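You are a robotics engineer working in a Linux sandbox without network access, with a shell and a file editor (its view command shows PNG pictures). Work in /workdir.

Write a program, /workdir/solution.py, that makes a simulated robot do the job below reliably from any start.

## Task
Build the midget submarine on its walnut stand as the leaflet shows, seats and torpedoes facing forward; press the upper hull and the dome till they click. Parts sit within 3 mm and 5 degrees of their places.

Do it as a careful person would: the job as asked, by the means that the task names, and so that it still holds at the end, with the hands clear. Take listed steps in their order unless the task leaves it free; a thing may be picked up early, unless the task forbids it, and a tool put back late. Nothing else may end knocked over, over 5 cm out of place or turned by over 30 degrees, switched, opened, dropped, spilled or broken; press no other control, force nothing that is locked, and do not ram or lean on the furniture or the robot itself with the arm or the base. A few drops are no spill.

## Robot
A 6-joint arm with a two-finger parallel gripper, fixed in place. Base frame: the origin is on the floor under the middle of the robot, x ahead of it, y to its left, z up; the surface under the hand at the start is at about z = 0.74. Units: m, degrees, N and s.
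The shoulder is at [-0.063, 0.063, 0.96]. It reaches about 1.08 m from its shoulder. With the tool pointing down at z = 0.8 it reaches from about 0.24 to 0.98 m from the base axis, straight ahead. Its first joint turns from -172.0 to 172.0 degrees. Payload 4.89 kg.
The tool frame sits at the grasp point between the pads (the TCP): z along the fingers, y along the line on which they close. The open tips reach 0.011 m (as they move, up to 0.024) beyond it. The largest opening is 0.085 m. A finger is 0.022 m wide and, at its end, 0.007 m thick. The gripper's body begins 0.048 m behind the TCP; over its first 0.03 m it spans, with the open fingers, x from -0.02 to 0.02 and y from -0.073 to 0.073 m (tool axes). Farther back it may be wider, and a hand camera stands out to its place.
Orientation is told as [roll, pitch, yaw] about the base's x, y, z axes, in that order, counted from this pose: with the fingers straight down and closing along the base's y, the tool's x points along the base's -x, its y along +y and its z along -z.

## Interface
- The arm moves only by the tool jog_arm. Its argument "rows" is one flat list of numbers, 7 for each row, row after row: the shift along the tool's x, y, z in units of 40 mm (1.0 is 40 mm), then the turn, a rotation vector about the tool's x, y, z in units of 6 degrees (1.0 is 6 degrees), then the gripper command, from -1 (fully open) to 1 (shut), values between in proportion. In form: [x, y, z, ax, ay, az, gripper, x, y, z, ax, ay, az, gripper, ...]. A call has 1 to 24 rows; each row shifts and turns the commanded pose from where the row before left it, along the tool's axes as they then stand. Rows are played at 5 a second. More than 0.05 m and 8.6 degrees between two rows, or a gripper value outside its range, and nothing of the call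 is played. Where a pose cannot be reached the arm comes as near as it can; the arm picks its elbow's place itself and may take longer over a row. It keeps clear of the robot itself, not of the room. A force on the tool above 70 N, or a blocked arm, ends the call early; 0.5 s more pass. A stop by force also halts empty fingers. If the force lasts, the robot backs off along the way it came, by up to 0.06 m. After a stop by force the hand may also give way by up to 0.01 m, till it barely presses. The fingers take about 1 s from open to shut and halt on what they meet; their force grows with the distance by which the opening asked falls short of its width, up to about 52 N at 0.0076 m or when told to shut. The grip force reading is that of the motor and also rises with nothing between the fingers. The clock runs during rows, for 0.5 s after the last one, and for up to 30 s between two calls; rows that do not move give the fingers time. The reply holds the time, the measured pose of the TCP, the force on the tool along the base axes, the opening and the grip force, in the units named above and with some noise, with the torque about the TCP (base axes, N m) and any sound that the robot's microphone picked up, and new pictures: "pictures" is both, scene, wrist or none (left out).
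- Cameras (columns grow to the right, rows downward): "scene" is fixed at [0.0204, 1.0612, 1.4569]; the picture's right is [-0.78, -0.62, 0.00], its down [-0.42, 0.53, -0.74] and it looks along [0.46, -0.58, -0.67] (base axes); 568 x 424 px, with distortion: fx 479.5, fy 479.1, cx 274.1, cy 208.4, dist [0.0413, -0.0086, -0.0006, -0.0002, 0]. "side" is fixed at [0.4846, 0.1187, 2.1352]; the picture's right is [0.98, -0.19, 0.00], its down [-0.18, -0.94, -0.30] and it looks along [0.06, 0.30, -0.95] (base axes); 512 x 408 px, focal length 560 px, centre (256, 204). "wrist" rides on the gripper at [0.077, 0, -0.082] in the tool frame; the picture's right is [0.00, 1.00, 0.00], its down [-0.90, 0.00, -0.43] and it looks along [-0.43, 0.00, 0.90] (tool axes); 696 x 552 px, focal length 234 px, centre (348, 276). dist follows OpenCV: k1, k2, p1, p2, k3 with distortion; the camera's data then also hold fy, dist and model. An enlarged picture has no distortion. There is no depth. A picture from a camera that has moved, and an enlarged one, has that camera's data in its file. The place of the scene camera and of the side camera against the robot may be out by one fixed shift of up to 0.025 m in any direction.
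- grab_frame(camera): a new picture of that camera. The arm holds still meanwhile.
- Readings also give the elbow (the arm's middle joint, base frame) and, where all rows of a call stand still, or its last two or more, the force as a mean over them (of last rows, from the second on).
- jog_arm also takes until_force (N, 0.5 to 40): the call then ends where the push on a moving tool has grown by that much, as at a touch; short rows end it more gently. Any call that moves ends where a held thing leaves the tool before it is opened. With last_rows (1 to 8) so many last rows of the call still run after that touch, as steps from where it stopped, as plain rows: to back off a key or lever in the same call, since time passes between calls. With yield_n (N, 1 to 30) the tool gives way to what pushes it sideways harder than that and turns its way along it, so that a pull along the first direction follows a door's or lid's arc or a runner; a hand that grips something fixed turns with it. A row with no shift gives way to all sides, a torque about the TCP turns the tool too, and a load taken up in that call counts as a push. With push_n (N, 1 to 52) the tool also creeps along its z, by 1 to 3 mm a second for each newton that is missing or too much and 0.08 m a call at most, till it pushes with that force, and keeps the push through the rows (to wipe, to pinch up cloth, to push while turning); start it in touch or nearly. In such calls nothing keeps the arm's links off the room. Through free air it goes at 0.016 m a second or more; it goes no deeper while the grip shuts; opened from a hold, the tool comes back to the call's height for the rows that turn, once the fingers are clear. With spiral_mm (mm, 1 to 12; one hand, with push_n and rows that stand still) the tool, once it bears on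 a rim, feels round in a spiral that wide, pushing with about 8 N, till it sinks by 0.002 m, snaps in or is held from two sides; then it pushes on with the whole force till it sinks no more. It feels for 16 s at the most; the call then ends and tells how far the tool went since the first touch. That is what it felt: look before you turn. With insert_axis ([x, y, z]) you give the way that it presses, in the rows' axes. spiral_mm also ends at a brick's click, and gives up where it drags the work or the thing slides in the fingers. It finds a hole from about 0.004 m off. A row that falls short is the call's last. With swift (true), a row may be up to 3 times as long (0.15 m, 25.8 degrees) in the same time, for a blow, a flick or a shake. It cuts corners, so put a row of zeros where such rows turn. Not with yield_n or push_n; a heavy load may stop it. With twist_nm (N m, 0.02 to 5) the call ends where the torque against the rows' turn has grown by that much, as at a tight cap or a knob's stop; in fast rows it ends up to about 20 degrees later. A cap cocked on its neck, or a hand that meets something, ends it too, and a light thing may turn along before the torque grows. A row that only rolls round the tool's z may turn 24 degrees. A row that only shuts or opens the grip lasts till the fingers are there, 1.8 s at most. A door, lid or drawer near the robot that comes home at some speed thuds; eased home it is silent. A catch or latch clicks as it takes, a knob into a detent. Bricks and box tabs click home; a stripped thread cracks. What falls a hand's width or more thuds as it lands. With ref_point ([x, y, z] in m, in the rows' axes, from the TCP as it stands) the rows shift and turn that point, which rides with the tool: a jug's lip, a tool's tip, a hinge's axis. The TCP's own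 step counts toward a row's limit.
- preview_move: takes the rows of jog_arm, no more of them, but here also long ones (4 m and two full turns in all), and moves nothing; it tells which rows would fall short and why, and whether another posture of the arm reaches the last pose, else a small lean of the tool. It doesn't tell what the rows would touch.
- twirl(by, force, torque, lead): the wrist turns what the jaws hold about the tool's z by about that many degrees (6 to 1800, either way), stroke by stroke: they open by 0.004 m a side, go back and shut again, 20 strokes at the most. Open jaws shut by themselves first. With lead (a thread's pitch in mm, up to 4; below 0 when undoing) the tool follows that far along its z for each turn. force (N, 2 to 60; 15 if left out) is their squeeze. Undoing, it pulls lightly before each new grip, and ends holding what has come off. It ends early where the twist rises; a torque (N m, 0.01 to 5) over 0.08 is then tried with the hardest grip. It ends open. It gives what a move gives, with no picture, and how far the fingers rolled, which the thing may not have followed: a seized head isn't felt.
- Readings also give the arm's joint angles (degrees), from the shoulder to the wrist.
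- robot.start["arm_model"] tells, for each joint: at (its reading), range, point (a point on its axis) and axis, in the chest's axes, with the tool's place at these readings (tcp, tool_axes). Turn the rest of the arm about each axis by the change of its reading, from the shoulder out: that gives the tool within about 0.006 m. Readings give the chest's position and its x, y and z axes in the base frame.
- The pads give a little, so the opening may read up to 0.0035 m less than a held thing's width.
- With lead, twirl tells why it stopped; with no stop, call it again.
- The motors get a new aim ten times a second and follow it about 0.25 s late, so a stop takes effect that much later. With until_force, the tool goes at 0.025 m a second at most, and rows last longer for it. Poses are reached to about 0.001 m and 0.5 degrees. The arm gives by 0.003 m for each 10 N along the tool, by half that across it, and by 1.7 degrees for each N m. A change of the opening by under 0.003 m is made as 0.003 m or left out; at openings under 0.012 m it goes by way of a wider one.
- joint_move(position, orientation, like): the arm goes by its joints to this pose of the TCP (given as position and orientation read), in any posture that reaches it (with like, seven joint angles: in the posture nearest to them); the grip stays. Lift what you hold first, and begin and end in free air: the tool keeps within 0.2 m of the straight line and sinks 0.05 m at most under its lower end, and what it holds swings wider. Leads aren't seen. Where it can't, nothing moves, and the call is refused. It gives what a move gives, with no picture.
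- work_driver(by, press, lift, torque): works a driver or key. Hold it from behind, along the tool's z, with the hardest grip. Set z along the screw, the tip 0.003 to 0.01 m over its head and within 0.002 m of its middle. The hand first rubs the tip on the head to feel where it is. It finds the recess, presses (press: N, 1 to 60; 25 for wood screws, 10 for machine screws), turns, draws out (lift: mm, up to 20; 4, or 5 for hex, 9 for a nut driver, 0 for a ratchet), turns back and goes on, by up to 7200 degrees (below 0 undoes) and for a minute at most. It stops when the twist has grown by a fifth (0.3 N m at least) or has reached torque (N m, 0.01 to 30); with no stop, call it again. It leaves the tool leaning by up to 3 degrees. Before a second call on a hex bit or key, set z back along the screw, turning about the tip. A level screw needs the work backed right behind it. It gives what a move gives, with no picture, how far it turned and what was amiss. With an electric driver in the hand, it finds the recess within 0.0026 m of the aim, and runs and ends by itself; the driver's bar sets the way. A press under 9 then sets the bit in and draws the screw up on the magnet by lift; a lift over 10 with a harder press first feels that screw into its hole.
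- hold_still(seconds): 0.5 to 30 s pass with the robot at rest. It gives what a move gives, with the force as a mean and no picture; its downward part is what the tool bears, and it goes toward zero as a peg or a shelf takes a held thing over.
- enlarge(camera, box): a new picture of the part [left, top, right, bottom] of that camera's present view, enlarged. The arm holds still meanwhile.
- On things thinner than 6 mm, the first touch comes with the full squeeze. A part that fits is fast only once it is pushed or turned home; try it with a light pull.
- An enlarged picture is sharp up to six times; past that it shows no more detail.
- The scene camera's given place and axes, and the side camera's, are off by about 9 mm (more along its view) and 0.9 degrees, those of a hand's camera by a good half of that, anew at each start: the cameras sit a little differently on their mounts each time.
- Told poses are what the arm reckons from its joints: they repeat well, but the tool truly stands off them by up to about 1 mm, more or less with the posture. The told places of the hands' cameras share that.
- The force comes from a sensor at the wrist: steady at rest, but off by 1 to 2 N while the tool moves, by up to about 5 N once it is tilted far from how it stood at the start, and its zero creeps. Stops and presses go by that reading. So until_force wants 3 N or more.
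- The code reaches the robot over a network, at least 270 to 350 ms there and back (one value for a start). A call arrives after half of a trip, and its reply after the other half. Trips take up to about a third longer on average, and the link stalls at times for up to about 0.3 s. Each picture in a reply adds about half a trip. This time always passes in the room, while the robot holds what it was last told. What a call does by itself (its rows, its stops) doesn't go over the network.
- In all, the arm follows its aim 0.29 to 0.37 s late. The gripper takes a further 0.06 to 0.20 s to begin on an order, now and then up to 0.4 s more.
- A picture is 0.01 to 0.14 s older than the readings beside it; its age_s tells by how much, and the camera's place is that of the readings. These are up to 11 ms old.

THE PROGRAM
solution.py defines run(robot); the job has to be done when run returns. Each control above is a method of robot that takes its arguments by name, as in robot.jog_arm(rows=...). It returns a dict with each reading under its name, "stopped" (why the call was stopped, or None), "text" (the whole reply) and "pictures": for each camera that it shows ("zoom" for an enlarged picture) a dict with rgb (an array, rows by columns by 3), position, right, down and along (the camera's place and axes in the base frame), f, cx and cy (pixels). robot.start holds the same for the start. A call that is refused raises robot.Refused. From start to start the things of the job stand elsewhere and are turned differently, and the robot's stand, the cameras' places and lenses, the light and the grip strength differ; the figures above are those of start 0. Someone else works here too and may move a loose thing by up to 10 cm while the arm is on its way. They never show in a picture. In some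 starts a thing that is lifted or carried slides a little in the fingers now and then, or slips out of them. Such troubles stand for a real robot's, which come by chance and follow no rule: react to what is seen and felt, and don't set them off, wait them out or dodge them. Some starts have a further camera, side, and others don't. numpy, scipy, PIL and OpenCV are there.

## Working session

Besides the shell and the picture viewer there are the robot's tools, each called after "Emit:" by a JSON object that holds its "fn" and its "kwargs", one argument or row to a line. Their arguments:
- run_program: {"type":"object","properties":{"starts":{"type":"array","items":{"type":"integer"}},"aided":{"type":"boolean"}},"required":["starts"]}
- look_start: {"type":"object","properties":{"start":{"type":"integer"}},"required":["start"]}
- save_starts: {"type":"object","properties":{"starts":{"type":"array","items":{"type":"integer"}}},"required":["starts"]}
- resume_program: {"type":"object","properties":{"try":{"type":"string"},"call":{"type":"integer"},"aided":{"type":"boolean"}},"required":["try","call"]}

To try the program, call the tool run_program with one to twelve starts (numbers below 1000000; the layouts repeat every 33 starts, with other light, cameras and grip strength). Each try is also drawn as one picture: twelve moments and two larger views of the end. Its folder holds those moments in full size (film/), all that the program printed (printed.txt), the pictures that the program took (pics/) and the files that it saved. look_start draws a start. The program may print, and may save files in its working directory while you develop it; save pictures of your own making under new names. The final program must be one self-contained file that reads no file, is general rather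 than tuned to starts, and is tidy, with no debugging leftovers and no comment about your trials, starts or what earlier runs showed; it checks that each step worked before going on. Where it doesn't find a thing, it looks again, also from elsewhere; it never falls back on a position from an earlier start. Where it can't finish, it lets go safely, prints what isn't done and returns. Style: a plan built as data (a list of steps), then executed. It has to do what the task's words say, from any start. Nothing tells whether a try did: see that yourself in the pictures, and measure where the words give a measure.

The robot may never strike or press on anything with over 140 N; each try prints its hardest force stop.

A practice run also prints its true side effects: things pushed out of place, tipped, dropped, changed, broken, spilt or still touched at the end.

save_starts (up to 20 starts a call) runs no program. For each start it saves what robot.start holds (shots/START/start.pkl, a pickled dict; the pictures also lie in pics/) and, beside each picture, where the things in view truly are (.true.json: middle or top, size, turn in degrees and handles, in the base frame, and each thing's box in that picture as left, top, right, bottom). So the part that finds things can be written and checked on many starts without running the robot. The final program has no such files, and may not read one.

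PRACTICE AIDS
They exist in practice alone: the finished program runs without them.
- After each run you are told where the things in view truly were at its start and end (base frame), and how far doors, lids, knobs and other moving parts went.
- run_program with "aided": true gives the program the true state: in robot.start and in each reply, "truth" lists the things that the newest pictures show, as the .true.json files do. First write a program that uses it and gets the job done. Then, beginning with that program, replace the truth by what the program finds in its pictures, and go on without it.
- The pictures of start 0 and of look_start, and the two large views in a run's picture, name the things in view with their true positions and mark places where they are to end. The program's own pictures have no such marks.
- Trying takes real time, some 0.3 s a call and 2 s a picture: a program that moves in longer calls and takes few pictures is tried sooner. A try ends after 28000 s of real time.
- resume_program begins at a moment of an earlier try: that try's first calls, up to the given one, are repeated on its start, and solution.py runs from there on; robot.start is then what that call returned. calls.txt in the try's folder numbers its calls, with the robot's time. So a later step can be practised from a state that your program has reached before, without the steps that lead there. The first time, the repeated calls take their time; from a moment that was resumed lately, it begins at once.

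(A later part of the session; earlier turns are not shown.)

```bash
cd /workdir; cat src/50_fit.py src/55_search.py
```

```text
# ---------------------------------------------------------------- fitting a model to pictures

Fit = namedtuple("Fit", "pose support length")


def hidden(points, eye, blockers):
    """Which points lie behind other things, given as (shape, pose)."""
    behind = np.zeros(len(points), bool)
    for shape, pose in blockers:
        origin, local = carry(inverse(pose), eye), carry(inverse(pose), points)
        behind |= shape.cast(origin, unit(local - origin))[0] < np.linalg.norm(local - origin, axis=1) - 0.3
    return behind


def seen_outline(shape, pose, view, blockers, spacing):
    outline = shape.outline(carry(inverse(pose), view.eye), spacing)
    points = carry(pose, outline.points)
    seen = view.shows(view.project(points), 4)
    seen[seen] = ~hidden(points[seen], view.eye, [*view.screens, *blockers])
    return Outline(*(column[seen] for column in outline))


def edge_offsets(view, points, along, across, reach):
    """How far across from each point the picture shows an edge, and how clearly."""
    pixel = np.median(np.linalg.norm(points - view.eye, axis=1)) / view.f
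    step = max(pixel / 2, reach / 25)
    width = max(2, round(max(1.5 * pixel, reach / 8) / step))
    steps = np.arange(-int(reach / step) - width - 1, int(reach / step) + width + 2) * step
    pixels = view.project(points[:, None, None] + across[:, None, None] * steps[:, None, None]
                          + along[:, None, None] * np.array([-0.4, 0, 0.4])[:, None])
    sums = np.cumsum(np.pad(sample(view.shades, pixels).mean(2), ((0, 0), (1, 0), (0, 0))), 1)
    means = (sums[:, width:] - sums[:, :-width]) / width
    change = means[:, width + 1:] - means[:, :-width - 1]
    change = np.linalg.norm(change - 0.6 * change.mean(2, keepdims=True), axis=2)
    before, here, after = change[:, :-2], change[:, 1:-1], change[:, 2:]
    steps = steps[width + 1:-width - 1]
    peaks = here * ((here >= before) & (here > after))
    pick = np.arange(len(points)), (peaks / (peaks + 1) * np.exp(-(steps / reach) ** 2)).argmax(1)
    fraction = (before - after)[pick] / (2 * (before - 2 * here + after)[pick] - 1e-9)
    strength = peaks[pick] ** 2
    return steps[pick[1]] + np.clip(fraction, -1, 1) * step, strength / (strength + 0.2) * (strength > 0.015)


def fit(shape, guess, views, blockers=(), reaches=(3, 2, 1.2, 0.7), slack=(10, 10, 10, 30, 30, 30), axes=np.eye(3),
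        drift=1.0, pivot=None, blind=np.zeros(3)):
    """Moves a shape till its edges lie on those in the pictures.

    The slack tells how far the guess may be off along the axes and about them at the pivot, in millimetres
    and degrees. Each camera may drift along its line of sight, and a little across it where there are
    several. Edges that only tell the place along the blind direction do not count as support.
    """
    pose, drifts, pivot = guess, np.zeros((len(views), 3)), shape.middle if pivot is None else pivot
    hold = np.eye(6 + drifts.size)
    hold[:3, :3] = axes / np.square(slack[:3]) @ axes.T
    hold[3:6, 3:6] = axes / np.radians(slack[3:]) ** 2 @ axes.T
    firm = 25 if len(views) > 1 else 1e4
    spacing = np.clip(shape.radius / 25, 0.9, 3.5)
    for stage, reach in enumerate(reaches):
        if stage % 2 == 0:
            outlines = [seen_outline(shape, pose, view, blockers, spacing) for view in views]
        middle, rows = carry(pose, pivot), []
        for k, (view, (points, along, across)) in enumerate(zip(views, outlines)):
            if len(points) > 5:
                points, along, across = carry(pose, points), along @ pose[:3, :3].T, across @ pose[:3, :3].T
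                own, sight = slice(6 + 3 * k, 9 + 3 * k), unit(points.mean(0) - view.eye)
                hold[own, own] = firm * np.eye(3) + (drift ** -2 - firm) * np.outer(sight, sight)
                slopes = np.c_[across, np.cross(points - middle, across), np.zeros((len(points), drifts.size))]
                slopes[:, own] = -across
                grain = np.linalg.norm(points - view.eye, axis=1) / view.f
                found = edge_offsets(view, points - drifts[k], along, across, max(reach, 1.5 * grain.min()))
                rows.append((slopes, *found, grain))
        if not rows:
            return Fit(guess, 0.0, 0.0)
        slopes, offsets, clarity, grain = map(np.concatenate, zip(*rows))
        gone = np.r_[middle - carry(guess, pivot), spin_vector(pose @ inverse(guess)), drifts.ravel()]
        change, tolerance = np.zeros(len(gone)), np.maximum(0.35 * reach, 0.6 * grain)
        for _ in range(6):
            weights = clarity / (1 + ((offsets - slopes @ change) / tolerance) ** 2) ** 2 / (0.1 + grain ** 2)
            weighted = slopes.T * weights
            change = np.linalg.solve(weighted @ slopes + hold, weighted @ offsets - hold @ gone)
        pose = shift(change[:3]) @ about(middle, frame(spin(change[3:6]))) @ pose
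        drifts += change[6:].reshape(-1, 3)
    close = np.exp(-((offsets - slopes @ change) / np.maximum(0.35, grain)) ** 2)
    counts = 1.001 - (slopes[:, :3] @ blind) ** 2
    return Fit(pose, np.average(close * np.minimum(2 * clarity, 1), weights=counts), counts.sum() * spacing / len(views))


def merit(found):
    """The length of the edges that were found, less a share for those that were not."""
    return (found.support - 0.35) * found.length


def best_fit(shape, guess, views, blockers, hops, **options):
    """Fits from the guess, and again from beside the best fit so far, since edges may catch on their neighbours."""
    best = fit(shape, guess, views, blockers, **options)
    for hop in hops:
        trial = fit(shape, hop @ best.pose, views, blockers, **options)
        if trial.support > best.support and merit(trial) > merit(best) + 0.02 * best.length:
            best = trial
    return best


def hops_along(*axes, lengths=(3, 6, 3)):
    return [shift(axis * length * side) for length in lengths for axis in axes for side in SIDES]


# ---------------------------------------------------------------- searching for things

COLOUR_STEPS = (np.sinh(np.linspace(-2.4, 2.4, 57)) / 5, np.sinh(np.linspace(-2.7, 2.1, 57)) / 5,
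                np.linspace(-1.6, 1.1, 22))
SIGHTS = unit([(np.sqrt(1 - z * z) * np.cos(2.4 * k), np.sqrt(1 - z * z) * np.sin(2.4 * k), z)
               for k, z in enumerate(np.linspace(-0.99, 0.99, 90))])
QUARTER_TURNS = Rotation.create_group("O").as_matrix()


@lru_cache(maxsize=None)
def evidence_table():
    """For each paint and colour code, from -1 to 1, how much the colour speaks for the paint."""
    red, blue, light = (v.ravel() for v in np.meshgrid(*COLOUR_STEPS, indexing="ij"))
    likely = []
    for shade, lit in np.array(list(PAINTS.values())):
        level, *hue, red_spread, blue_spread = (np.interp(light, (shade[0], lit[0]), ends) for ends in zip(shade, lit))
        off = ((light - level) / 0.12) ** 2 + ((red - hue[0]) / red_spread) ** 2 + ((blue - hue[1]) / blue_spread) ** 2
        likely.append((1 + off / 6) ** -4.5 / (red_spread * blue_spread * (lit[0] - shade[0] + 0.3)))
    likely = np.array(likely)
    usual = 0.5 * likely[0] + 0.2 * likely[1] + 0.3 * likely.mean(0) + 0.05
    return np.pad(np.tanh(0.5 * np.log(likely / usual)), ((0, 0), (0, 2))).astype(np.float32)


EXPLAINED, UNSEEN = np.prod([len(steps) for steps in COLOUR_STEPS]) + np.arange(2)


def silhouette(view, shape, pose):
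    mask = np.zeros(view.rgb.shape[:2], np.uint8)
    for solid in shape.solids:
        points = carry(pose, solid.points)
        points = points[(points - view.eye) @ view.pose[:3, 2] > 12]
        if len(points):
            cv2.fillConvexPoly(mask, cv2.convexHull(np.round(view.project(points)).astype(np.int32)), 1)
    return mask


class Evidence:
    """The colour codes of a view, less those that the hand and known things account for."""

    def __init__(self, view, known=()):
        self.view = view
        codes = np.ravel_multi_index([np.searchsorted((steps[1:] + steps[:-1]) / 2, channel) for steps, channel
                                      in zip(COLOUR_STEPS, cv2.split(view.colours))], [len(s) for s in COLOUR_STEPS])
        self.codes = np.pad(codes.astype(np.int32), 1, constant_values=UNSEEN)
        for screen in view.screens:
            self.cover(*screen)
        for thing in known:
            self.explain(thing)

    def explain(self, thing):
        if self.view.shows(self.view.project(thing.points), -100).any():
            codes = self.codes[1:-1, 1:-1]
            where = np.nonzero(cv2.dilate(silhouette(self.view, thing.kind.shape, thing.pose), np.ones((3, 3))))
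            likely = thing.kind.likeness[codes[where]] > -0.9
            codes[where] = np.where(likely & (codes[where] != UNSEEN), EXPLAINED, codes[where])

    def without(self, things):
        other = copy.copy(self)
        other.codes = self.codes.copy()
        for thing in things:
            other.explain(thing)
        return other

    def cover(self, shape, pose):
        self.codes[1:-1, 1:-1][silhouette(self.view, shape, pose) > 0] = UNSEEN

    def at(self, pixels):
        pixels = np.clip(pixels + 1.5, 0, self.view.size + 1).astype(int)
        return self.codes[pixels[..., 1], pixels[..., 0]]


def ground_level(mat, points):
    """The height of the mat or of the table under each point."""
    on_mat = (np.abs(carry(inverse(mat), points)[..., :2]) < MAT[:2]).all(-1)
    return mat[2, 3] - MAT[2] * ~on_mat


class Kind:
    """A sort of thing: its shape, how it looks and rests, and the turns that leave it the same."""

    def __init__(self, name, solids, grips=(), twins=(), axle=None):
        self.name, self.solids, self.axle, self.grips = name, solids, axle, grips
        self.twins = [np.eye(4), *twins]

    @cached_property
    def shape(self):
        return Shape(self.solids())

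    @cached_property
    def outermost(self):
        return self.shape.corners[np.unique((SIGHTS @ self.shape.corners.T).argmax(1))]

    @cached_property
    def fine_skin(self):
        return self.shape.skin(2.5)

    @cached_property
    def coarse_skin(self):
        return self.shape.skin(8.0)

    @cached_property
    def likeness(self):
        return evidence_table()[[solid.paint for solid in self.shape.solids]].max(0)

    @cached_property
    def balance(self):
        """The centre of the shape's volume."""
        points = np.stack(np.meshgrid(*np.linspace(self.shape.low, self.shape.high, 22)[1:-1].T), -1).reshape(-1, 3)
        return points[self.shape.clearance(points, 1.0) < 0].mean(0)

    @cached_property
    def footings(self):
        """The directions in which it can rest on a plane, and by how many degrees it may tilt on each."""
        hull = Solid(self.shape.corners, "mat")
        found = []
        for k, normal in enumerate(hull.normals):
            ends = hull.points[hull.edges[(hull.edges[:, 2:] == k).any(1), :2]] - self.balance
            height = ends[0, 0] @ normal
            outward = unit(np.cross(ends[:, 1] - ends[:, 0], normal))
            outward *= np.sign(np.sum(outward * (ends[:, 0] - ends.mean((0, 1))), 1))[:, None]
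            found.append((normal, np.degrees(np.arctan2(np.sum(outward * ends[:, 0], 1).min(), height))))
        return [(normal, margin) for normal, margin in found if margin > 0]

    @cached_property
    def looks(self):
        """From each sight: points on the visible surface about the middle, their paints, and the area."""
        shape, found = self.shape, []
        for sight in SIGHTS:
            axes = swing(Z, sight)[:3, :3]
            eye = shape.middle + sight * (200 + 2 * shape.radius)
            flat = (shape.corners - shape.middle) @ axes[:, :2]
            hull = cv2.convexHull(flat.astype(np.float32))
            pitch = np.sqrt(cv2.contourArea(hull) / 400)
            grid = np.meshgrid(*[np.arange(low - pitch / 2, high + pitch, pitch) for low, high in zip(flat.min(0), flat.max(0))])
            grid = np.stack(grid, -1).reshape(-1, 2) @ axes[:, :2].T
            rays = unit(shape.middle + grid + RANDOM.uniform(-0.3, 0.3, grid.shape) * pitch - eye)
            depth, paint, _ = shape.cast(eye, rays)
            hits = np.flatnonzero(paint >= 0)
            chosen = np.resize(RANDOM.permutation(hits), 300)
            found.append((eye + rays[chosen] * depth[chosen, None] - shape.middle, paint[chosen], len(hits) * pitch ** 2))
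        return [np.array(column) for column in zip(*found)]

    def nearest_twin(self, pose, like):
        """The pose that looks the same as this one and is turned the least from another."""
        poses = [pose @ twin for twin in self.twins]
        if self.axle is not None:
            for k, twin in enumerate(poses):
                R = twin[:3, :3].T @ like[:3, :3]
                sine = self.axle @ (R - R.T)[(2, 0, 1), (1, 2, 0)]
                poses[k] = twin @ turn(self.axle, np.degrees(np.arctan2(sine, np.trace(R) - self.axle @ R @ self.axle)))
        return min(poses, key=lambda twin: apart(twin, like)[1])

    def same(self, A, B, distance, degrees):
        A, middle = self.nearest_twin(A, B), shift(self.shape.middle)
        return bool(np.all(np.less(apart(A @ middle, B @ middle), (distance, degrees))))


def colour_scores(kind, turns, middles, evidence, count):
    """For many poses: the area whose colours speak for the kind, and the whole area seen."""
    points, paints, areas = kind.looks
    table, totals = evidence_table(), np.zeros((3, len(turns)))
    for item in evidence:
        view = item.view
        reach = kind.shape.radius * view.f / np.linalg.norm(middles - view.eye, axis=1)
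        rows = np.flatnonzero(view.shows(view.project(middles), -reach[:, None] / 2))
        if len(rows):
            sight = (((view.eye - middles[rows])[:, None] @ turns[rows])[:, 0] @ SIGHTS.T).argmax(1)
            codes = item.at(view.project(points[sight, :count] @ turns[rows].transpose(0, 2, 1) + middles[rows, None]))
            seen = (codes != UNSEEN).mean(1)
            totals[:, rows] += table[paints[sight, :count], codes].mean(1) * areas[sight], seen * areas[sight], seen
    return totals[:2] / np.maximum(totals[2], min(len(evidence), 2.5))


def climb(kind, turns, middles, evidence, mat, schedule):
    """Improves poses by trial: the schedule gives the size of the steps and how many poses go on."""
    def rate(turns, middles, count):
        corners = (kind.outermost - kind.shape.middle) @ turns.transpose(0, 2, 1) + middles[:, None]
        gaps = (corners[..., 2] - ground_level(mat, corners)).min(1)
        middles[:, 2] -= np.minimum(gaps, 0)
        area, whole = colour_scores(kind, turns, middles, evidence, count)
        return area - whole * 0.02 * np.clip(gaps, 0, 6)

    scores = rate(turns, middles, 50)
    for step, keep in schedule:
        order = np.argsort(-scores)[:20 * keep]
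        rivals = np.linalg.norm(middles[order, None] - middles[order], axis=2) < 0.8 * kind.shape.radius
        order = order[np.tril(rivals, -1).sum(1) < 0.6 * keep][:keep]
        tries = 1 + 900 // keep
        size = RANDOM.normal(size=(len(order), tries, 6)) * RANDOM.uniform(0.2, 1, (len(order), tries, 1)) * step
        size[:, 0] = 0
        size[:, ::2, (2, 3, 4)] = 0
        size[..., 2] *= 0.6
        twists = Rotation.from_rotvec(size[..., 3:].reshape(-1, 3) * 1.5 / kind.shape.radius).as_matrix()
        turns = twists @ np.repeat(turns[order], tries, 0)
        middles = (middles[order, None] + size[..., :3]).reshape(-1, 3)
        scores = rate(turns, middles, int(np.clip(200 / step, 50, 300)))
        best = np.arange(len(order)) * tries + scores.reshape(-1, tries).argmax(1)
        turns, middles, scores = turns[best], middles[best], scores[best]
    poses = []
    for k in np.argsort(-scores):
        pose = frame(turns[k], middles[k]) @ shift(-kind.shape.middle)
        if not any(kind.same(pose, other, 0.3 * kind.shape.radius, 25) for other in poses):
            poses.append(pose)
    return poses


def scatter(kind, evidence, mat, centre, extent, count):
    """Random resting poses where the kind's colours show, within the extent about a centre on the mat."""
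    cells = np.stack(np.meshgrid(*[np.arange(c - e, c + e, 4.0) for c, e in zip(centre, extent)], [0]), -1)
    cells = carry(mat, cells.reshape(-1, 3))
    cells[:, 2] = ground_level(mat, cells) + min(12, np.ptp(kind.outermost[:, 2]) * 0.7)
    paints, shares = np.unique(kind.looks[1], return_counts=True)
    likeness = np.maximum(evidence_table()[paints[shares > 0.12 * shares.sum()]].max(0), 0)
    codes = np.array([item.at(item.view.project(cells)) for item in evidence])
    chance = (likeness[codes].sum(0) / np.maximum((codes != UNSEEN).sum(0), 2)) ** 3 + 1e-9
    spots = cells[RANDOM.choice(len(cells), count, p=chance / chance.sum())]
    downs, margins = map(np.array, zip(*kind.footings))
    rests = np.array([swing(down, -Z)[:3, :3] for down in (*downs, -Z)])
    weights = np.r_[margins / margins.sum(), 0.6]
    yaws = Rotation.from_rotvec(np.outer(RANDOM.uniform(0, 2 * np.pi, count), Z)).as_matrix()
    turns = yaws @ rests[RANDOM.choice(len(rests), count, p=weights / weights.sum())]
    turns[:count // 6] = Rotation.random(count // 6, RANDOM).as_matrix()
    inside = kind.looks[0].reshape(-1, 3)
    middles = spots - 0.8 * (turns @ inside[RANDOM.integers(len(inside), size=count), :, None])[..., 0]
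    corners = (kind.outermost - kind.shape.middle) @ turns.transpose(0, 2, 1) + middles[:, None]
    middles[:, 2] -= (corners[..., 2] - ground_level(mat, corners)).min(1)
    return turns, middles


Find = namedtuple("Find", "pose worth support match")


def best_views(kind, pose, evidence, count):
    """The evidence that shows the most of a thing."""
    def gain(item):
        seen = item.at(item.view.project(carry(pose, kind.outermost))) != UNSEEN
        return seen.mean() ** 2 * item.view.f / np.linalg.norm(carry(pose, kind.shape.middle) - item.view.eye)

    return sorted((item for item in evidence if gain(item) > 0), key=gain, reverse=True)[:count]


def judge(kind, guess, evidence, blockers, reaches=(3, 2, 1.2, 0.7)):
    """Fits a guess to the edges and rates it by edges and colours."""
    evidence = best_views(kind, guess, evidence, 6 if kind.shape.radius > 60 else 4)
    if len(evidence) < 2:
        return Find(guess, -1.0, 0.0, -1.0)
    pose, support, length = fit(kind.shape, guess, [item.view for item in evidence], blockers, reaches)
    area, whole = colour_scores(kind, pose[None, :3, :3], carry(pose, [kind.shape.middle]), evidence, 300)[:, 0]
    match = area / max(whole, 1.0)
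    return Find(pose, (support - 0.35) * np.sqrt(length / (8 * kind.shape.radius)) + 0.5 * match, support, match)


def search(kind, evidence, mat, blockers, centre=(0, 20), extent=(520, 280)):
    """The best pose for a thing of this kind in a region of the mat's plane."""
    scale = np.clip(kind.shape.radius / 20, 1, 3)
    schedule = [(6 * scale, 120), (4 * scale, 80), (3 * scale, 60), (2 * scale, 40), (2, 30), (1.5, 24), (1, 20)]
    guesses = climb(kind, *scatter(kind, evidence, mat, centre, extent, 4000), evidence, mat, schedule)
    best = max((judge(kind, guess, evidence, blockers) for guess in guesses[:6]), key=lambda find: find.worth)
    return disambiguate(kind, best, evidence, mat, blockers)


def disambiguate(kind, best, evidence, mat, blockers):
    """Tries the other ways round in which a thing would fill about the same room."""
    size, middle = kind.shape.high - kind.shape.low, kind.shape.middle
    poses = []
    for R in QUARTER_TURNS:
        pose = best.pose @ about(middle, frame(R))
        if np.abs(np.log(np.abs(R) @ size / size)).max() < 0.4 and not any(kind.same(pose, p, 99, 10) for p in poses):
            poses.append(pose)
    evidence = best_views(kind, best.pose, evidence, 6)
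    scale = np.clip(kind.shape.radius / 40, 1, 3)
    turns, middles = np.array([p[:3, :3] for p in poses]), np.array([carry(p, middle) for p in poses])
    guesses = climb(kind, turns, middles, evidence, mat, [(step * scale, 30) for step in (3, 2, 1.5, 1, 0.7)])
    return max([best] + [judge(kind, guess, evidence, blockers) for guess in guesses[:5]], key=lambda find: find.worth)
```

```bash
cd /workdir; cat src/58_ground.py src/60_plan.py src/65_world.py
```

```text
# ---------------------------------------------------------------- what else is on the table

def raised_points(views, mat):
    """Features that two views agree on and that stand above the table, off the mat."""
    sift, matcher, features = cv2.SIFT_create(500), cv2.BFMatcher(), []
    for view in views:
        keys, marks = sift.detectAndCompute(view.rgb, 1 - silhouette(view, *view.screens[0]))
        if len(keys) > 10:
            features.append((view.eye, view.rays(np.array([key.pt for key in keys])), marks))
    found = [np.zeros((0, 3))]
    for (a, rays_a, marks_a), (b, rays_b, marks_b) in itertools.combinations(features, 2):
        if 100 < np.linalg.norm(a - b) < 320:
            pairs = [(m.queryIdx, m.trainIdx) for m, rival in matcher.knnMatch(marks_a, marks_b, 2)
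                     if m.distance < 0.8 * rival.distance]
            i, j = np.array(pairs, int).reshape(-1, 2).T
            normal = np.cross(rays_a[i], rays_b[j])
            depth = np.sum(np.cross(b - a, rays_b[j]) * normal, 1) / (np.sum(normal ** 2, 1) + 1e-9)
            found.append((a + rays_a[i] * depth[:, None])[(np.abs(unit(normal) @ (b - a)) < 2) & (depth > 50)])
    points = carry(inverse(mat), np.concatenate(found))
    beyond = (np.abs(points[:, :2]) - MAT[:2]).max(1)
    return points[(beyond > 0) & (beyond < 300) & (points[:, 2] > 0) & (points[:, 2] < 250)]


def find_leaflet(views, mat):
    """The wedge under the leaning leaflet, in the mat's frame; None if there is no such card."""
    points, best = raised_points(views, mat), []
    for _ in range(300 if len(points) > 30 else 0):
        a, b, c = points[RANDOM.choice(len(points), 3, replace=False)]
        normal = unit(np.cross(b - a, c - a))
        if 0.2 < abs(normal[2]) < 0.95:
            best = max(best, points[np.abs((points - a) @ normal) < 2.5], key=len)
    if len(best) < 30:
        return None
    normal = np.linalg.svd(best - best.mean(0), full_matrices=False)[2][2]
    normal *= np.sign(normal[2])
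    side = unit(np.cross(Z, normal))
    slope = np.cross(normal, side)
    foot = best.mean(0) - slope * (best[:, 2].mean() + MAT[2]) / slope[2]
    ends = np.percentile((best - foot) @ side, (0.5, 99.5)) + (-35, 35)
    card = np.array([foot + side * end + slope * rise for end in ends for rise in (0, 340)])
    return Shape([Solid(np.r_[card, card * (1, 1, 0) - Z * (MAT[2] + 1)], "table")])


def paint_votes(evidence, points, paint):
    """In how many views each point has the colour of a paint."""
    return sum(evidence_table()[PAINT_INDEX[paint]][item.at(item.view.project(points))] > 0 for item in evidence)


def mat_cells(mat, pitch):
    return carry(mat, np.stack(np.meshgrid(*[np.arange(pitch / 2 - half, half, pitch) for half in MAT[:2]], [0]), -1)[:, :, 0])


def find_rests(evidence, mat):
    """The wooden rests on the mat, each as a block over its foot."""
    def wooden(points):
        wood = paint_votes(evidence, points, "wood")
        return (wood >= 2) & (wood > 3 * paint_votes(evidence, points, "mat"))

    cells = mat_cells(mat, 2.0)
    feet = cv2.morphologyEx(wooden(cells + Z).astype(np.uint8), cv2.MORPH_OPEN, np.ones((2, 2)))
    count, labels = cv2.connectedComponents(cv2.dilate(feet, np.ones((5, 5))))
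    rests = []
    for foot in (cells[(labels == k) & (feet > 0)] for k in range(1, count)):
        if len(foot) >= 8:
            height = 5 + 3 * sum(wooden(foot + Z * level).mean() > 0.25 for level in (5, 8, 11))
            rests.append(Shape([Solid((foot[:, None] + box(1, 1, (0, height))).reshape(-1, 3), "wood")]))
    return rests


# ---------------------------------------------------------------- the plan

Grip = namedtuple("Grip", "axis width patch cost")


def grip(axis, x, y, z, cost=0.0):
    """A grip across a box: the pads close along the axis, on the box's two faces."""
    corners = box(x, y, z)
    patch = np.stack(np.meshgrid(*np.linspace(corners.min(0), corners.max(0), 11).T), -1).reshape(-1, 3)
    return Grip(axis, np.ptp(corners @ axis), patch - np.outer((patch - patch.mean(0)) @ axis, axis), cost)


def half_turn(axis, through=(0, 0, 0)):
    return about(through, turn(axis, 180))


STAND = Kind("stand", stand)
NAMEPLATE = Kind("nameplate", nameplate,
                 [grip(Y, 10, 2.04, (3, 22.5)), grip(X, 35, 1.5, (2.5, 22.5), 3), grip(Z, 10, 1, (0, 23.4), 3)],
                 [half_turn(Z)])
LOWER_HULL = Kind("lower hull", lower_hull, [grip(Y, (2, 22), 24, (-12, -3))])
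UPPER_HULL = Kind("upper hull", upper_hull, [grip(Y, (-3, 17), 5, (27, 32.5)), grip(Y, (0, 20), 24, (3, 6), 3)])
MOTOR = Kind("motor", motor,
             [grip(X, 10.55, 6, (14, 25)), grip(Y, 7, 10.55, (18.55, 18.55), 0.5), grip(X, 11.6, 12, (1, 13)),
              grip(Y, 11, 12.6, (1, 13)), grip(Z, 8, 0, (0, 29.1), 1)], [half_turn(Z)])
ENGINE = Kind("engine", engine,
              [grip(Y, 12, 12.6, (1, 22)), grip(X, 17.6, 12, (1, 22), 0.2), grip(Z, 12, 5, (0, 27.4), 1)], [half_turn(Z)])
BATTERY = Kind("battery", battery,
               [grip(Y, 13, 12.6, (1, 24)), grip(X, 13.6, 12, (1, 24), 0.2), grip(Z, 13, 12, (0, 24.5), 1)], [half_turn(Z)])
SEAT = Kind("seat", seat,
            [grip(Y, (-9.5, 8.5), 10.55, (16, 21)), grip(Y, 10, 12.6, (1, 15.5)), grip(X, 10.55, 12, (1, 15.5), 0.2)])
BULKHEAD = Kind("bulkhead", bulkhead,
                [grip(Y, 2, 19.5, (13, 18)), grip(X, 2.15, 12, (2, 28), 1), grip(Z, 1.5, 5, (0, 31.85), 2)], [half_turn(Z)])
FIN = Kind("tail fin", fin,
           [grip(Y, 12, 6.45, (1, 10.5)), grip(X, 14, 6, (1, 10.5), 0.5), grip(Y, (-13, 1), 1.86, (13, 27), 1.5),
            grip(Z, (-13, -4), 1.5, (0, 33.7), 3)])
CASING = Kind("bow casing", casing,
              [grip(Y, (-15, 7), 8.93, (1, 12)), grip(Z, (-15, 7), 8, (0, 12.6), 0.5), grip(X, 30.85, 1.9, (1, 12), 1)])
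TOWER = Kind("conning tower", tower,
             [grip(Y, (-8, 16), 15, (1, 31)), grip(Z, 5, 5, (0, 38), 2), grip(X, (-40.4, 42), 3, (1, 31), 2)])
MAST = Kind("air mast", mast, [grip(Y, 0, 8, (36.3, 39.7)), grip(Y, 0, 4.92, (15, 33))], axle=Z)
PERISCOPE = Kind("periscope", periscope, [grip(Y, 0, 5.48, (16, 34))], axle=Z)
DOME = Kind("dome", dome, [grip(Y, 0, 10.9, (1, 9))], axle=Z)
PROPELLER = Kind("propeller", propeller, [grip(Y, 5.5, 14.9, 0), grip(X, 6, 9, 9, 1)], [half_turn(Z)], axle=X)
TORPEDO = Kind("torpedo", torpedo, [grip(Y, (-3, 17), 9.08, 0)], axle=X)

# The order in which things are looked for: the large and the plainly coloured first.
INVENTORY = (STAND, LOWER_HULL, UPPER_HULL, TORPEDO, TORPEDO, TOWER, BATTERY, BATTERY, MOTOR, ENGINE, SEAT, SEAT,
             NAMEPLATE, PROPELLER, BULKHEAD, BULKHEAD, CASING, FIN, DOME, MAST, PERISCOPE)

# A part goes to its place in the carrier's frame, along a way, for the last so many millimetres in a guide.
# Some have to be rocked home about a point, and some are pressed at a point till they click.
Step = namedtuple("Step", "label kind carrier place depth way rock click", defaults=(-Z, None, None))
PLAN = [
    Step("nameplate", NAMEPLATE, STAND, (0, -13.05, 19.3), 6.4),
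    Step("lower hull", LOWER_HULL, STAND, (0, 40, 71.2), 8.6, rock=(10, 0, -25.5)),
    Step("motor", MOTOR, LOWER_HULL, (-71, 0, POCKET_FLOOR), 12),
    Step("engine", ENGINE, LOWER_HULL, (-38, 0, POCKET_FLOOR), 12),
    Step("aft battery", BATTERY, LOWER_HULL, (63, 0, POCKET_FLOOR), 12),
    Step("fore battery", BATTERY, LOWER_HULL, (94, 0, POCKET_FLOOR), 12),
    Step("aft seat", SEAT, LOWER_HULL, (2, 0, POCKET_FLOOR), 12),
    Step("fore seat", SEAT, LOWER_HULL, (27, 0, POCKET_FLOOR), 12),
    Step("aft bulkhead", BULKHEAD, LOWER_HULL, (-14.5, 0, POCKET_FLOOR), 12),
    Step("fore bulkhead", BULKHEAD, LOWER_HULL, (43.5, 0, POCKET_FLOOR), 12),
    Step("upper hull", UPPER_HULL, LOWER_HULL, (0, 0, 0), 20, click=(12, 0, 33.8)),
    Step("tail fin", FIN, UPPER_HULL, (-135, 0, 18), 7),
    Step("bow casing", CASING, UPPER_HULL, (92.9, 0, 26.8), 7),
    Step("conning tower", TOWER, UPPER_HULL, (12, 0, 26.8), 7),
    Step("air mast", MAST, TOWER, (-28, 0, 17.95), 13.9),
    Step("periscope", PERISCOPE, TOWER, (28, 0, 17.95), 13.9),
    Step("dome", DOME, TOWER, (0, 0, 31.85), 6.2, click=(0, 0, 20.85)),
    Step("propeller", PROPELLER, LOWER_HULL, (-171, 0, -2.1), 15, way=X),
    Step("port torpedo", TORPEDO, LOWER_HULL, (10, CRADLE_Y, -15.3), 10),
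    Step("starboard torpedo", TORPEDO, LOWER_HULL, (10, -CRADLE_Y, -15.3), 10),
]


# ---------------------------------------------------------------- the bench as it is known

class Thing:
    """A thing on the bench; the parts that are mounted on it move along with it."""

    def __init__(self, kind, pose, worth=0.0):
        self.kind, self.pose, self.worth = kind, pose, worth
        self.riders, self.carrier = [], None

    @property
    def root(self):
        return self.carrier.root if self.carrier else self

    @property
    def family(self):
        return [self] + [thing for rider in self.riders for thing in rider.family]

    @property
    def points(self):
        return carry(self.pose, self.kind.outermost)

    @property
    def middle(self):
        return carry(self.pose, self.kind.shape.middle)

    def move(self, pose):
        pose = frame(spin(spin_vector(pose)), pose[:3, 3])
        for rider in self.riders:
            rider.move(pose @ inverse(self.pose) @ rider.pose)
        self.pose = pose


class Bench:
    """The mat, the things, and the rests and the leaflet that are to be left alone."""

    def __init__(self, mat):
        self.mat, self.things, self.fixtures, self.leaflet = mat, [], [], None
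        self.add_fixture(Shape([Solid(box(*MAT[:2], (-MAT[2], 0)), "mat")]), mat)

    def add_fixture(self, shape, pose):
        self.fixtures.append(Thing(Kind("fixture", lambda: shape.solids), pose))

    def rest_at(self, point):
        return next((rest for rest in self.fixtures[1:] if rest.kind.shape.clearance(carry(inverse(rest.pose), [point]))[0] < 3), None)

    def one(self, kind):
        return next((thing for thing in self.things if thing.kind is kind), None)

    def others(self, *left_out):
        return [thing for thing in self.things + self.fixtures[1:] if thing not in left_out]

    def blockers(self, *left_out):
        return [(thing.kind.shape, thing.pose) for thing in self.others(*left_out)]

    def obstacles(self, centre, *left_out):
        """Points on everything round a centre, close together where it is near."""
        rim = self.fixtures[0].kind.shape.lines[:2]
        points = [carry(self.mat, np.linspace(*rim, 300).reshape(-1, 3))]
        for thing in self.others(*left_out):
            near = thing.kind.shape.clearance(carry(inverse(thing.pose), [centre]), 70)[0] < 70
            fine = carry(thing.pose, thing.kind.fine_skin if near else np.zeros((0, 3)))
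            points += [fine[np.linalg.norm(fine - centre, axis=1) < 70], carry(thing.pose, thing.kind.coarse_skin)]
        points = np.concatenate(points)
        distance = np.linalg.norm(points - centre, axis=1)
        return points[(distance < 330) & (points[:, 2] > centre[2] - 60 + 0.3 * distance)]

    def clearance(self, points, limit, *left_out):
        """How far each point is from the nearest thing or from the ground, up to the limit."""
        flat = points.reshape(-1, 3)
        gaps = np.minimum(flat[:, 2] - ground_level(self.mat, flat), limit)
        for thing in self.others(*left_out):
            corners = thing.points
            rows = np.flatnonzero(flat[:, 2] < corners[:, 2].max() + limit)
            rows = rows[((flat[rows] > corners.min(0) - limit) & (flat[rows] < corners.max(0) + limit)).all(1)]
            gaps[rows] = np.minimum(gaps[rows], thing.kind.shape.clearance(carry(inverse(thing.pose), flat[rows]), limit))
        return gaps.reshape(points.shape[:-1])
```

```bash
cd /workdir; cat src/70_holds.py src/75_pilot.py
```

```text
# ---------------------------------------------------------------- choosing how to hold a part

FRONT_CELL, FRONT_CORNER = 0.5, np.array([-70.0, 0.0])
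LEAST_BITE = 1.8
CORNER = 9.3  # how far off their middle the pads take a part that only their corners can get at
REGRASP_COST = 5.0


@lru_cache(maxsize=None)
def hand_front(opening, margin):
    """Over the tool's x and |y|: how far along its z the hand reaches, kept clear by a margin."""
    x, y = np.meshgrid(np.arange(380), np.arange(180), indexing="ij")
    cells = (np.stack([x, y], -1) + 0.5) * FRONT_CELL + FRONT_CORNER
    front = np.full(x.shape, -1e4, np.float32)
    for solid in gripper(opening).solids:
        under = ((cells >= solid.low[:2]) & (cells <= solid.high[:2])).all(-1)
        lift = np.where(np.abs(solid.normals[:, 2]) < 1e-6, 1e-6, solid.normals[:, 2])
        levels = -(cells[under] @ solid.normals[:, :2].T + solid.offsets) / lift
        top, bottom = levels[:, lift > 0].min(1), levels[:, lift < 0].max(1)
        front[under] = np.maximum(front[under], np.where(top >= bottom, top, -1e4))
    if not margin:
        return front

    def widened(front, by):
        return cv2.dilate(front, np.ones((2 * round(by / FRONT_CELL) + 1,) * 2)) + 0.7 * by

    return np.maximum(widened(front, margin), widened(np.where(front < -45, front, -1e4), 4 * margin))


def advance(tools, points, front):
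    """How far each tool may go along its z before the hand meets a point."""
    room = np.full(len(tools), 99.0)
    for first in range(0, len(tools) if len(points) else 0, 100):
        some = tools[first:first + 100].astype(np.float32)
        local = (points.astype(np.float32) - some[:, None, :3, 3]) @ some[:, :3, :3]
        i = np.clip((local[..., 0] - FRONT_CORNER[0]) / FRONT_CELL, 0, front.shape[0] - 1).astype(int)
        j = np.minimum(np.abs(local[..., 1]) / FRONT_CELL, front.shape[1] - 1).astype(int)
        room[first:first + 100] = (local[..., 2] - front[i, j]).min(1)
    return room


def along_z(tools, distances):
    tools = tools.copy()
    tools[..., :3, 3] += tools[..., :3, 2] * np.asarray(distances)[..., None]
    return tools


# The tool's frames about a part, with the span by which the TCP may go on from each: from the least
# that still bites to the most that is of use.
Holds = namedtuple("Holds", "frames width least most cost")


@lru_cache(maxsize=None)
def holds_of(kind):
    rows = []
    for axis, width, patch, cost in kind.grips:
        centre, tip = patch.mean(0), tip_depth(width)
        corner_cost = 0.3 if kind.axle is None else 2.0
        wider = kind.fine_skin[np.abs((kind.fine_skin - centre) @ axis) > width / 2 + 0.7]
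        start = frame(np.array([np.cross(axis, np.roll(axis, 1)), axis, np.roll(axis, 1)]).T, centre)
        for degrees, flip, aside in itertools.product(range(0, 360, 15), (0, 180), (0, -CORNER, CORNER)):
            tool = start @ turn(Y, degrees) @ turn(Z, flip) @ shift(aside, 0, 0)
            local = carry(inverse(tool), patch)
            first, last = np.percentile(local[np.abs(local[:, 0]) < 10.5, 2], (10, 100))
            most = min(np.clip(last + 1, first + 7, first + 18) - tip,
                       advance(tool[None], wider, hand_front(round(width), 0))[0] - 0.6,
                       advance(tool[None], kind.fine_skin, hand_front(min(round(width + 2.5), 85), 0))[0] - 0.6)
            if most >= first + LEAST_BITE - tip:
                rows.append((tool, width, first + LEAST_BITE - tip, most, cost + bool(aside) * corner_cost))
    return Holds(*map(np.array, zip(*rows)))


Rating = namedtuple("Rating", "cost depth opening")


def rate_holds(bench, linkage, thing, holds, poses, jaws, way=-Z):
    """For each pose of a part and each hold: the cost, the depth and the opening of the free hand.

    The part comes or leaves along the way.
    """
    tools = poses[:, None] @ holds.frames
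    rating = Rating(*np.full((3, *tools.shape[:2]), np.inf))
    tilt = np.degrees(np.arccos(np.clip(-tools[..., 2, 2], -1, 1)))
    i, h = np.nonzero(tilt < 80)
    tools, tilt = tools[i, h], tilt[i, h]
    deepest = along_z(tools, holds.most[h])
    _, slack, housings = linkage.solve(deepest)
    possible = (linkage.reaches(deepest, 2) & linkage.reaches(along_z(deepest, -jaws.retreat), 2)
                & linkage.reaches(shift(-30 * way) @ deepest, 2))
    possible[possible] = bench.clearance(housings[possible], 80, thing).min(1, initial=80) > 72
    base = holds.cost[h] + (tilt / 32) ** 2 + np.exp(-np.maximum(slack, 0) / 8)
    points = bench.obstacles(carry(poses[0], thing.kind.shape.middle), thing)
    for width in np.unique(holds.width):
        rows = np.flatnonzero(possible & (holds.width[h] == width))
        shut = np.minimum.reduce([advance(shift(-back * way) @ tools[rows], points, hand_front(round(width), 1))
                                  for back in (0, 10)] + [holds.most[h[rows]]])
        for gap, extra in jaws.gaps if len(rows) else ():
            opening = min(round(width + 2 * gap), FULL_OPENING)
            depth = np.minimum(shut, advance(tools[rows], points, hand_front(opening, 1)))
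            corners = np.r_[gripper(opening).corners, gripper(round(width)).corners]
            placed = corners @ tools[rows, :3, :3].transpose(0, 2, 1) + deepest[rows, None, :3, 3]
            above = placed[..., 2] - ground_level(bench.mat, placed) - np.where(corners[:, 2] < -45, 6, 0.7)
            depth = np.minimum(depth, holds.most[h[rows]] - above.min(1) / tools[rows, 2, 2])
            spare = depth - holds.least[h[rows]]
            cost = np.where(spare >= 0, base[rows] + extra + (np.maximum(5 - spare, 0) / 4) ** 2, np.inf)
            better = cost < rating.cost[i[rows], h[rows]]
            for column, values in zip(rating, (cost, depth, np.full(len(rows), opening))):
                column[i[rows[better]], h[rows[better]]] = values[better]
    return rating


# What the free jaws need: a choice of (room on each side of the part, cost), and a run back along the fingers.
Jaws = namedtuple("Jaws", "gaps retreat")
PICK = Jaws(((5, 0), (2.5, 0.5), (1.3, 2)), 30)
PICK_ANEW = Jaws(PICK.gaps[:2], 30)
RELEASE = Jaws(((3, 0), (1.8, 0.3)), 12)
BERTH = box((-200, 180), (-25, 105), 0)
LEANS = [carry(turn(axis, degrees), -Z) for axis in (X, Y) for degrees in (30, 45, 60, 75, 90)]

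# One carry of a part: where it is taken to be, the hold, where it goes, and the openings before and after.
Carry = namedtuple("Carry", "source hold width goal opening release final cost")


def variants(kind, pose, degrees=10):
    """Poses that differ only by a turn about the part's axle, one of them with its y level."""
    if kind.axle is None:
        return [pose]
    R, across = pose[:3, :3], np.cross(kind.axle, Y)
    if abs(R[2] @ kind.axle) < 0.99:
        pose = pose @ turn(kind.axle, np.degrees(np.arctan2(-R[2] @ Y, R[2] @ across)))
    return [pose @ turn(kind.axle, roll) for roll in np.arange(0, 360, degrees)]


def steady_downs(kind):
    return [down for down, margin in sorted(kind.footings, key=lambda footing: -footing[1])[:6] if margin > 14]


def lay_bys(bench, thing, downs):
    """For a few free spots on the mat, the poses in which a part would lie there with these sides down."""
    kind, pitch = thing.kind, 4.0
    cells = mat_cells(bench.mat, pitch)

    def cell_of(points):
        index = (carry(inverse(bench.mat), points)[..., :2] + MAT[:2]) / pitch
        return tuple(np.clip(index[..., k], 0, cells.shape[1 - k] - 1).astype(int) for k in (1, 0))

    free = np.pad(np.ones(np.subtract(cells.shape[:2], 2), np.uint8), 1)
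    taken = [other.points for other in bench.others(thing)]
    for points in taken + [carry(stand.pose, BERTH) for stand in bench.things if stand.kind is STAND]:
        cv2.fillConvexPoly(free, cv2.convexHull(np.int32(cell_of(points)[::-1]).T), 0)
    room = pitch * cv2.distanceTransform(free, cv2.DIST_L2, 5)
    worth = np.minimum(room, 70) - np.abs(np.linalg.norm(cells[..., :2], axis=2) - 700) / 12
    found = []
    for _ in range(3):
        spot = cells[np.unravel_index(worth.argmax(), worth.shape)]
        worth[np.linalg.norm(cells - spot, axis=2) < 110] = -np.inf
        poses = [shift(spot + Z * ((kind.outermost - kind.shape.middle) @ down).max()) @ turn(Z, yaw)
                 @ swing(down, -Z) @ shift(-kind.shape.middle) for down in downs for yaw in range(0, 360, 15)]
        if poses := [pose for pose in poses if room[cell_of(carry(pose, kind.coarse_skin))].min() > 8]:
            found.append(np.array(poses))
    return found


def plan_carry(bench, linkage, thing, goals, way):
    """The first carry of the cheapest way to one of the goals.

    Where the hand cannot turn the part far enough in one go, it is laid on the mat and taken anew;
    failing that, it is set down aslant so that it falls over to a better side.
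    """
    def rate(poses, *how):
        return rate_holds(bench, linkage, thing, holds, poses, *how)

    def cheapest(option):
        return (take.cost.min(0) + option[0].min(0)).min()

    kind, holds = thing.kind, holds_of(thing.kind)
    sources = np.array(variants(kind, thing.pose))
    take, put = rate(sources, PICK), rate(goals, RELEASE, way)
    options = [(put.cost, put, goals, True)]
    if cheapest(options[0]) > REGRASP_COST + 1:
        stages = [(rate(poses, PICK_ANEW), poses) for poses in lay_bys(bench, thing, steady_downs(kind))]
        onward = put.cost.min(0)
        for _ in range(3):
            costs = [rating.cost + REGRASP_COST + (rating.cost + onward).min(1, keepdims=True) for rating, _ in stages]
            onward = np.min([onward] + [cost.min(0) for cost in costs], axis=0)
        options += [(cost, *stage, False) for cost, stage in zip(costs, stages)]
    if min(map(cheapest, options)) == np.inf:
        for poses in lay_bys(bench, thing, LEANS):
            rating = rate(poses, PICK_ANEW)
            options.append((rating.cost + 8 * np.arccos(poses[:, 2, 2:3]), rating, poses, False))
    cost, put, goals, final = min(options, key=cheapest)
    turned = np.arccos(np.clip((np.einsum("aij,bij->ab", sources[:, :3, :3], goals[:, :3, :3]) - 1) / 2, -1, 1))
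    facing = (sources[:, None] @ holds.frames)[..., :3, 0] @ bench.mat[:3, 1]
    total = (take.cost + 0.15 * facing)[:, None] + cost + 0.1 * turned[..., None]
    s, g, h = np.unravel_index(total.argmin(), total.shape)
    if total[s, g, h] == np.inf:
        raise Trouble("there is no way to hold it")
    hold = along_z(holds.frames[h], min(take.depth[s, h], put.depth[g, h]))
    return Carry(sources[s], hold, holds.width[h], goals[g], take.opening[s, h], put.opening[g, h], final, total[s, g, h])


# ---------------------------------------------------------------- moving about the bench

AIR = 22.0
LEAST_CRUISE = 50.0


@lru_cache(maxsize=None)
def hand_skin(opening):
    return gripper(opening).skin(14.0)


class Pilot:
    """Finds ways through the air for the hand and for the load that it holds."""

    def __init__(self, arm, bench):
        self.arm, self.bench = arm, bench

    def points(self, poses):
        arm = self.arm
        points = hand_skin(round(max(arm.opening, arm.asked) / 2) * 2)
        if arm.load:
            points = np.r_[points, carry(inverse(arm.hold), arm.load.kind.coarse_skin)]
        return points @ poses[:, :3, :3].transpose(0, 2, 1) + poses[:, None, :3, 3]

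    def gaps(self, poses, limit=AIR):
        """For each pose of the tool, the least room round the hand, the load and the arm."""
        housings = self.arm.linkage.solve(poses)[2]
        return np.minimum(self.bench.clearance(self.points(poses), limit).min(1),
                          self.bench.clearance(housings, limit + 52).min(1) - 52)

    def raised(self, pose, level):
        """The pose lifted till nothing hangs below a level, and drawn in till the arm reaches it."""
        pose = shift(0, 0, max(level - self.points(pose[None])[..., 2].min(), 0)) @ pose
        inward = -unit(pose[:3, 3] * (1, 1, 0))
        options = np.array([shift(inward * distance) @ pose for distance in range(0, 400, 4)])
        return options[self.arm.linkage.reaches(options, 2).argmax()]

    def path_gaps(self, *goals, step=12):
        """The room along a path; there is none where the arm does not reach."""
        poses = np.array([goals[0]] + [pose for A, B in zip(goals, goals[1:]) for pose in self.arm.line(A, B, step)])
        return np.where(self.arm.linkage.reaches(poses, 0.5), self.gaps(poses), -99)

    def way_out(self, pose):
        """A pose near this one from which the hand can rise freely: another one only under an overhang."""
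        def tightness(out):
            gaps = self.path_gaps(pose, out, self.raised(out, self.bench.mat[2, 3] + 130), step=7)
            return gaps.min() < room - 1.5, np.sum(np.maximum(8 - gaps, 0) ** 2) + apart(pose, out)[0] / 8

        room = min(self.gaps(pose[None])[0], 8)
        if not tightness(pose)[0]:
            return pose
        sides = [-pose[:3, 2]] + [carry(turn(Z, yaw), X) for yaw in range(0, 360, 45)]
        return min([pose] + [shift(side * distance) @ pose for distance in (20, 45, 80) for side in sides], key=tightness)

    def ascent(self, pose, level):
        """Poses on the way from this one up to a level: straight up, as far as the arm's reach allows."""
        top = self.raised(pose, level)
        if np.allclose(top[:2], pose[:2]):
            return [pose, top]
        return [pose] + [self.raised(pose, height) for height in np.linspace(level - (top - pose)[2, 3], level, 6)[1:]]

    def travel(self, goal):
        """Goes up, across and down again, no higher than need be."""
        start, paths = self.arm.pose, []
        leave, enter = self.way_out(start), self.way_out(goal)
        room = np.minimum(self.gaps(np.array([start, goal])), 8) - 3
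        for level in self.bench.mat[2, 3] + np.arange(LEAST_CRUISE, 420, 25):
            up, down = self.ascent(leave, level), self.ascent(enter, level)[::-1]
            margin = self.path_gaps(up[-1], down[0]).min() - AIR + 1
            if margin > -10:
                margin = min(margin / 3, self.path_gaps(start, *up).min() - room[0], self.path_gaps(*down, goal).min() - room[1])
            paths.append((margin, up + down))
            if margin >= 0:
                break
        margin, path = max(paths, key=lambda path: path[0])
        if margin < -3:
            raise Trouble("there is no clear way there")
        self.arm.move(*path, goal)
```

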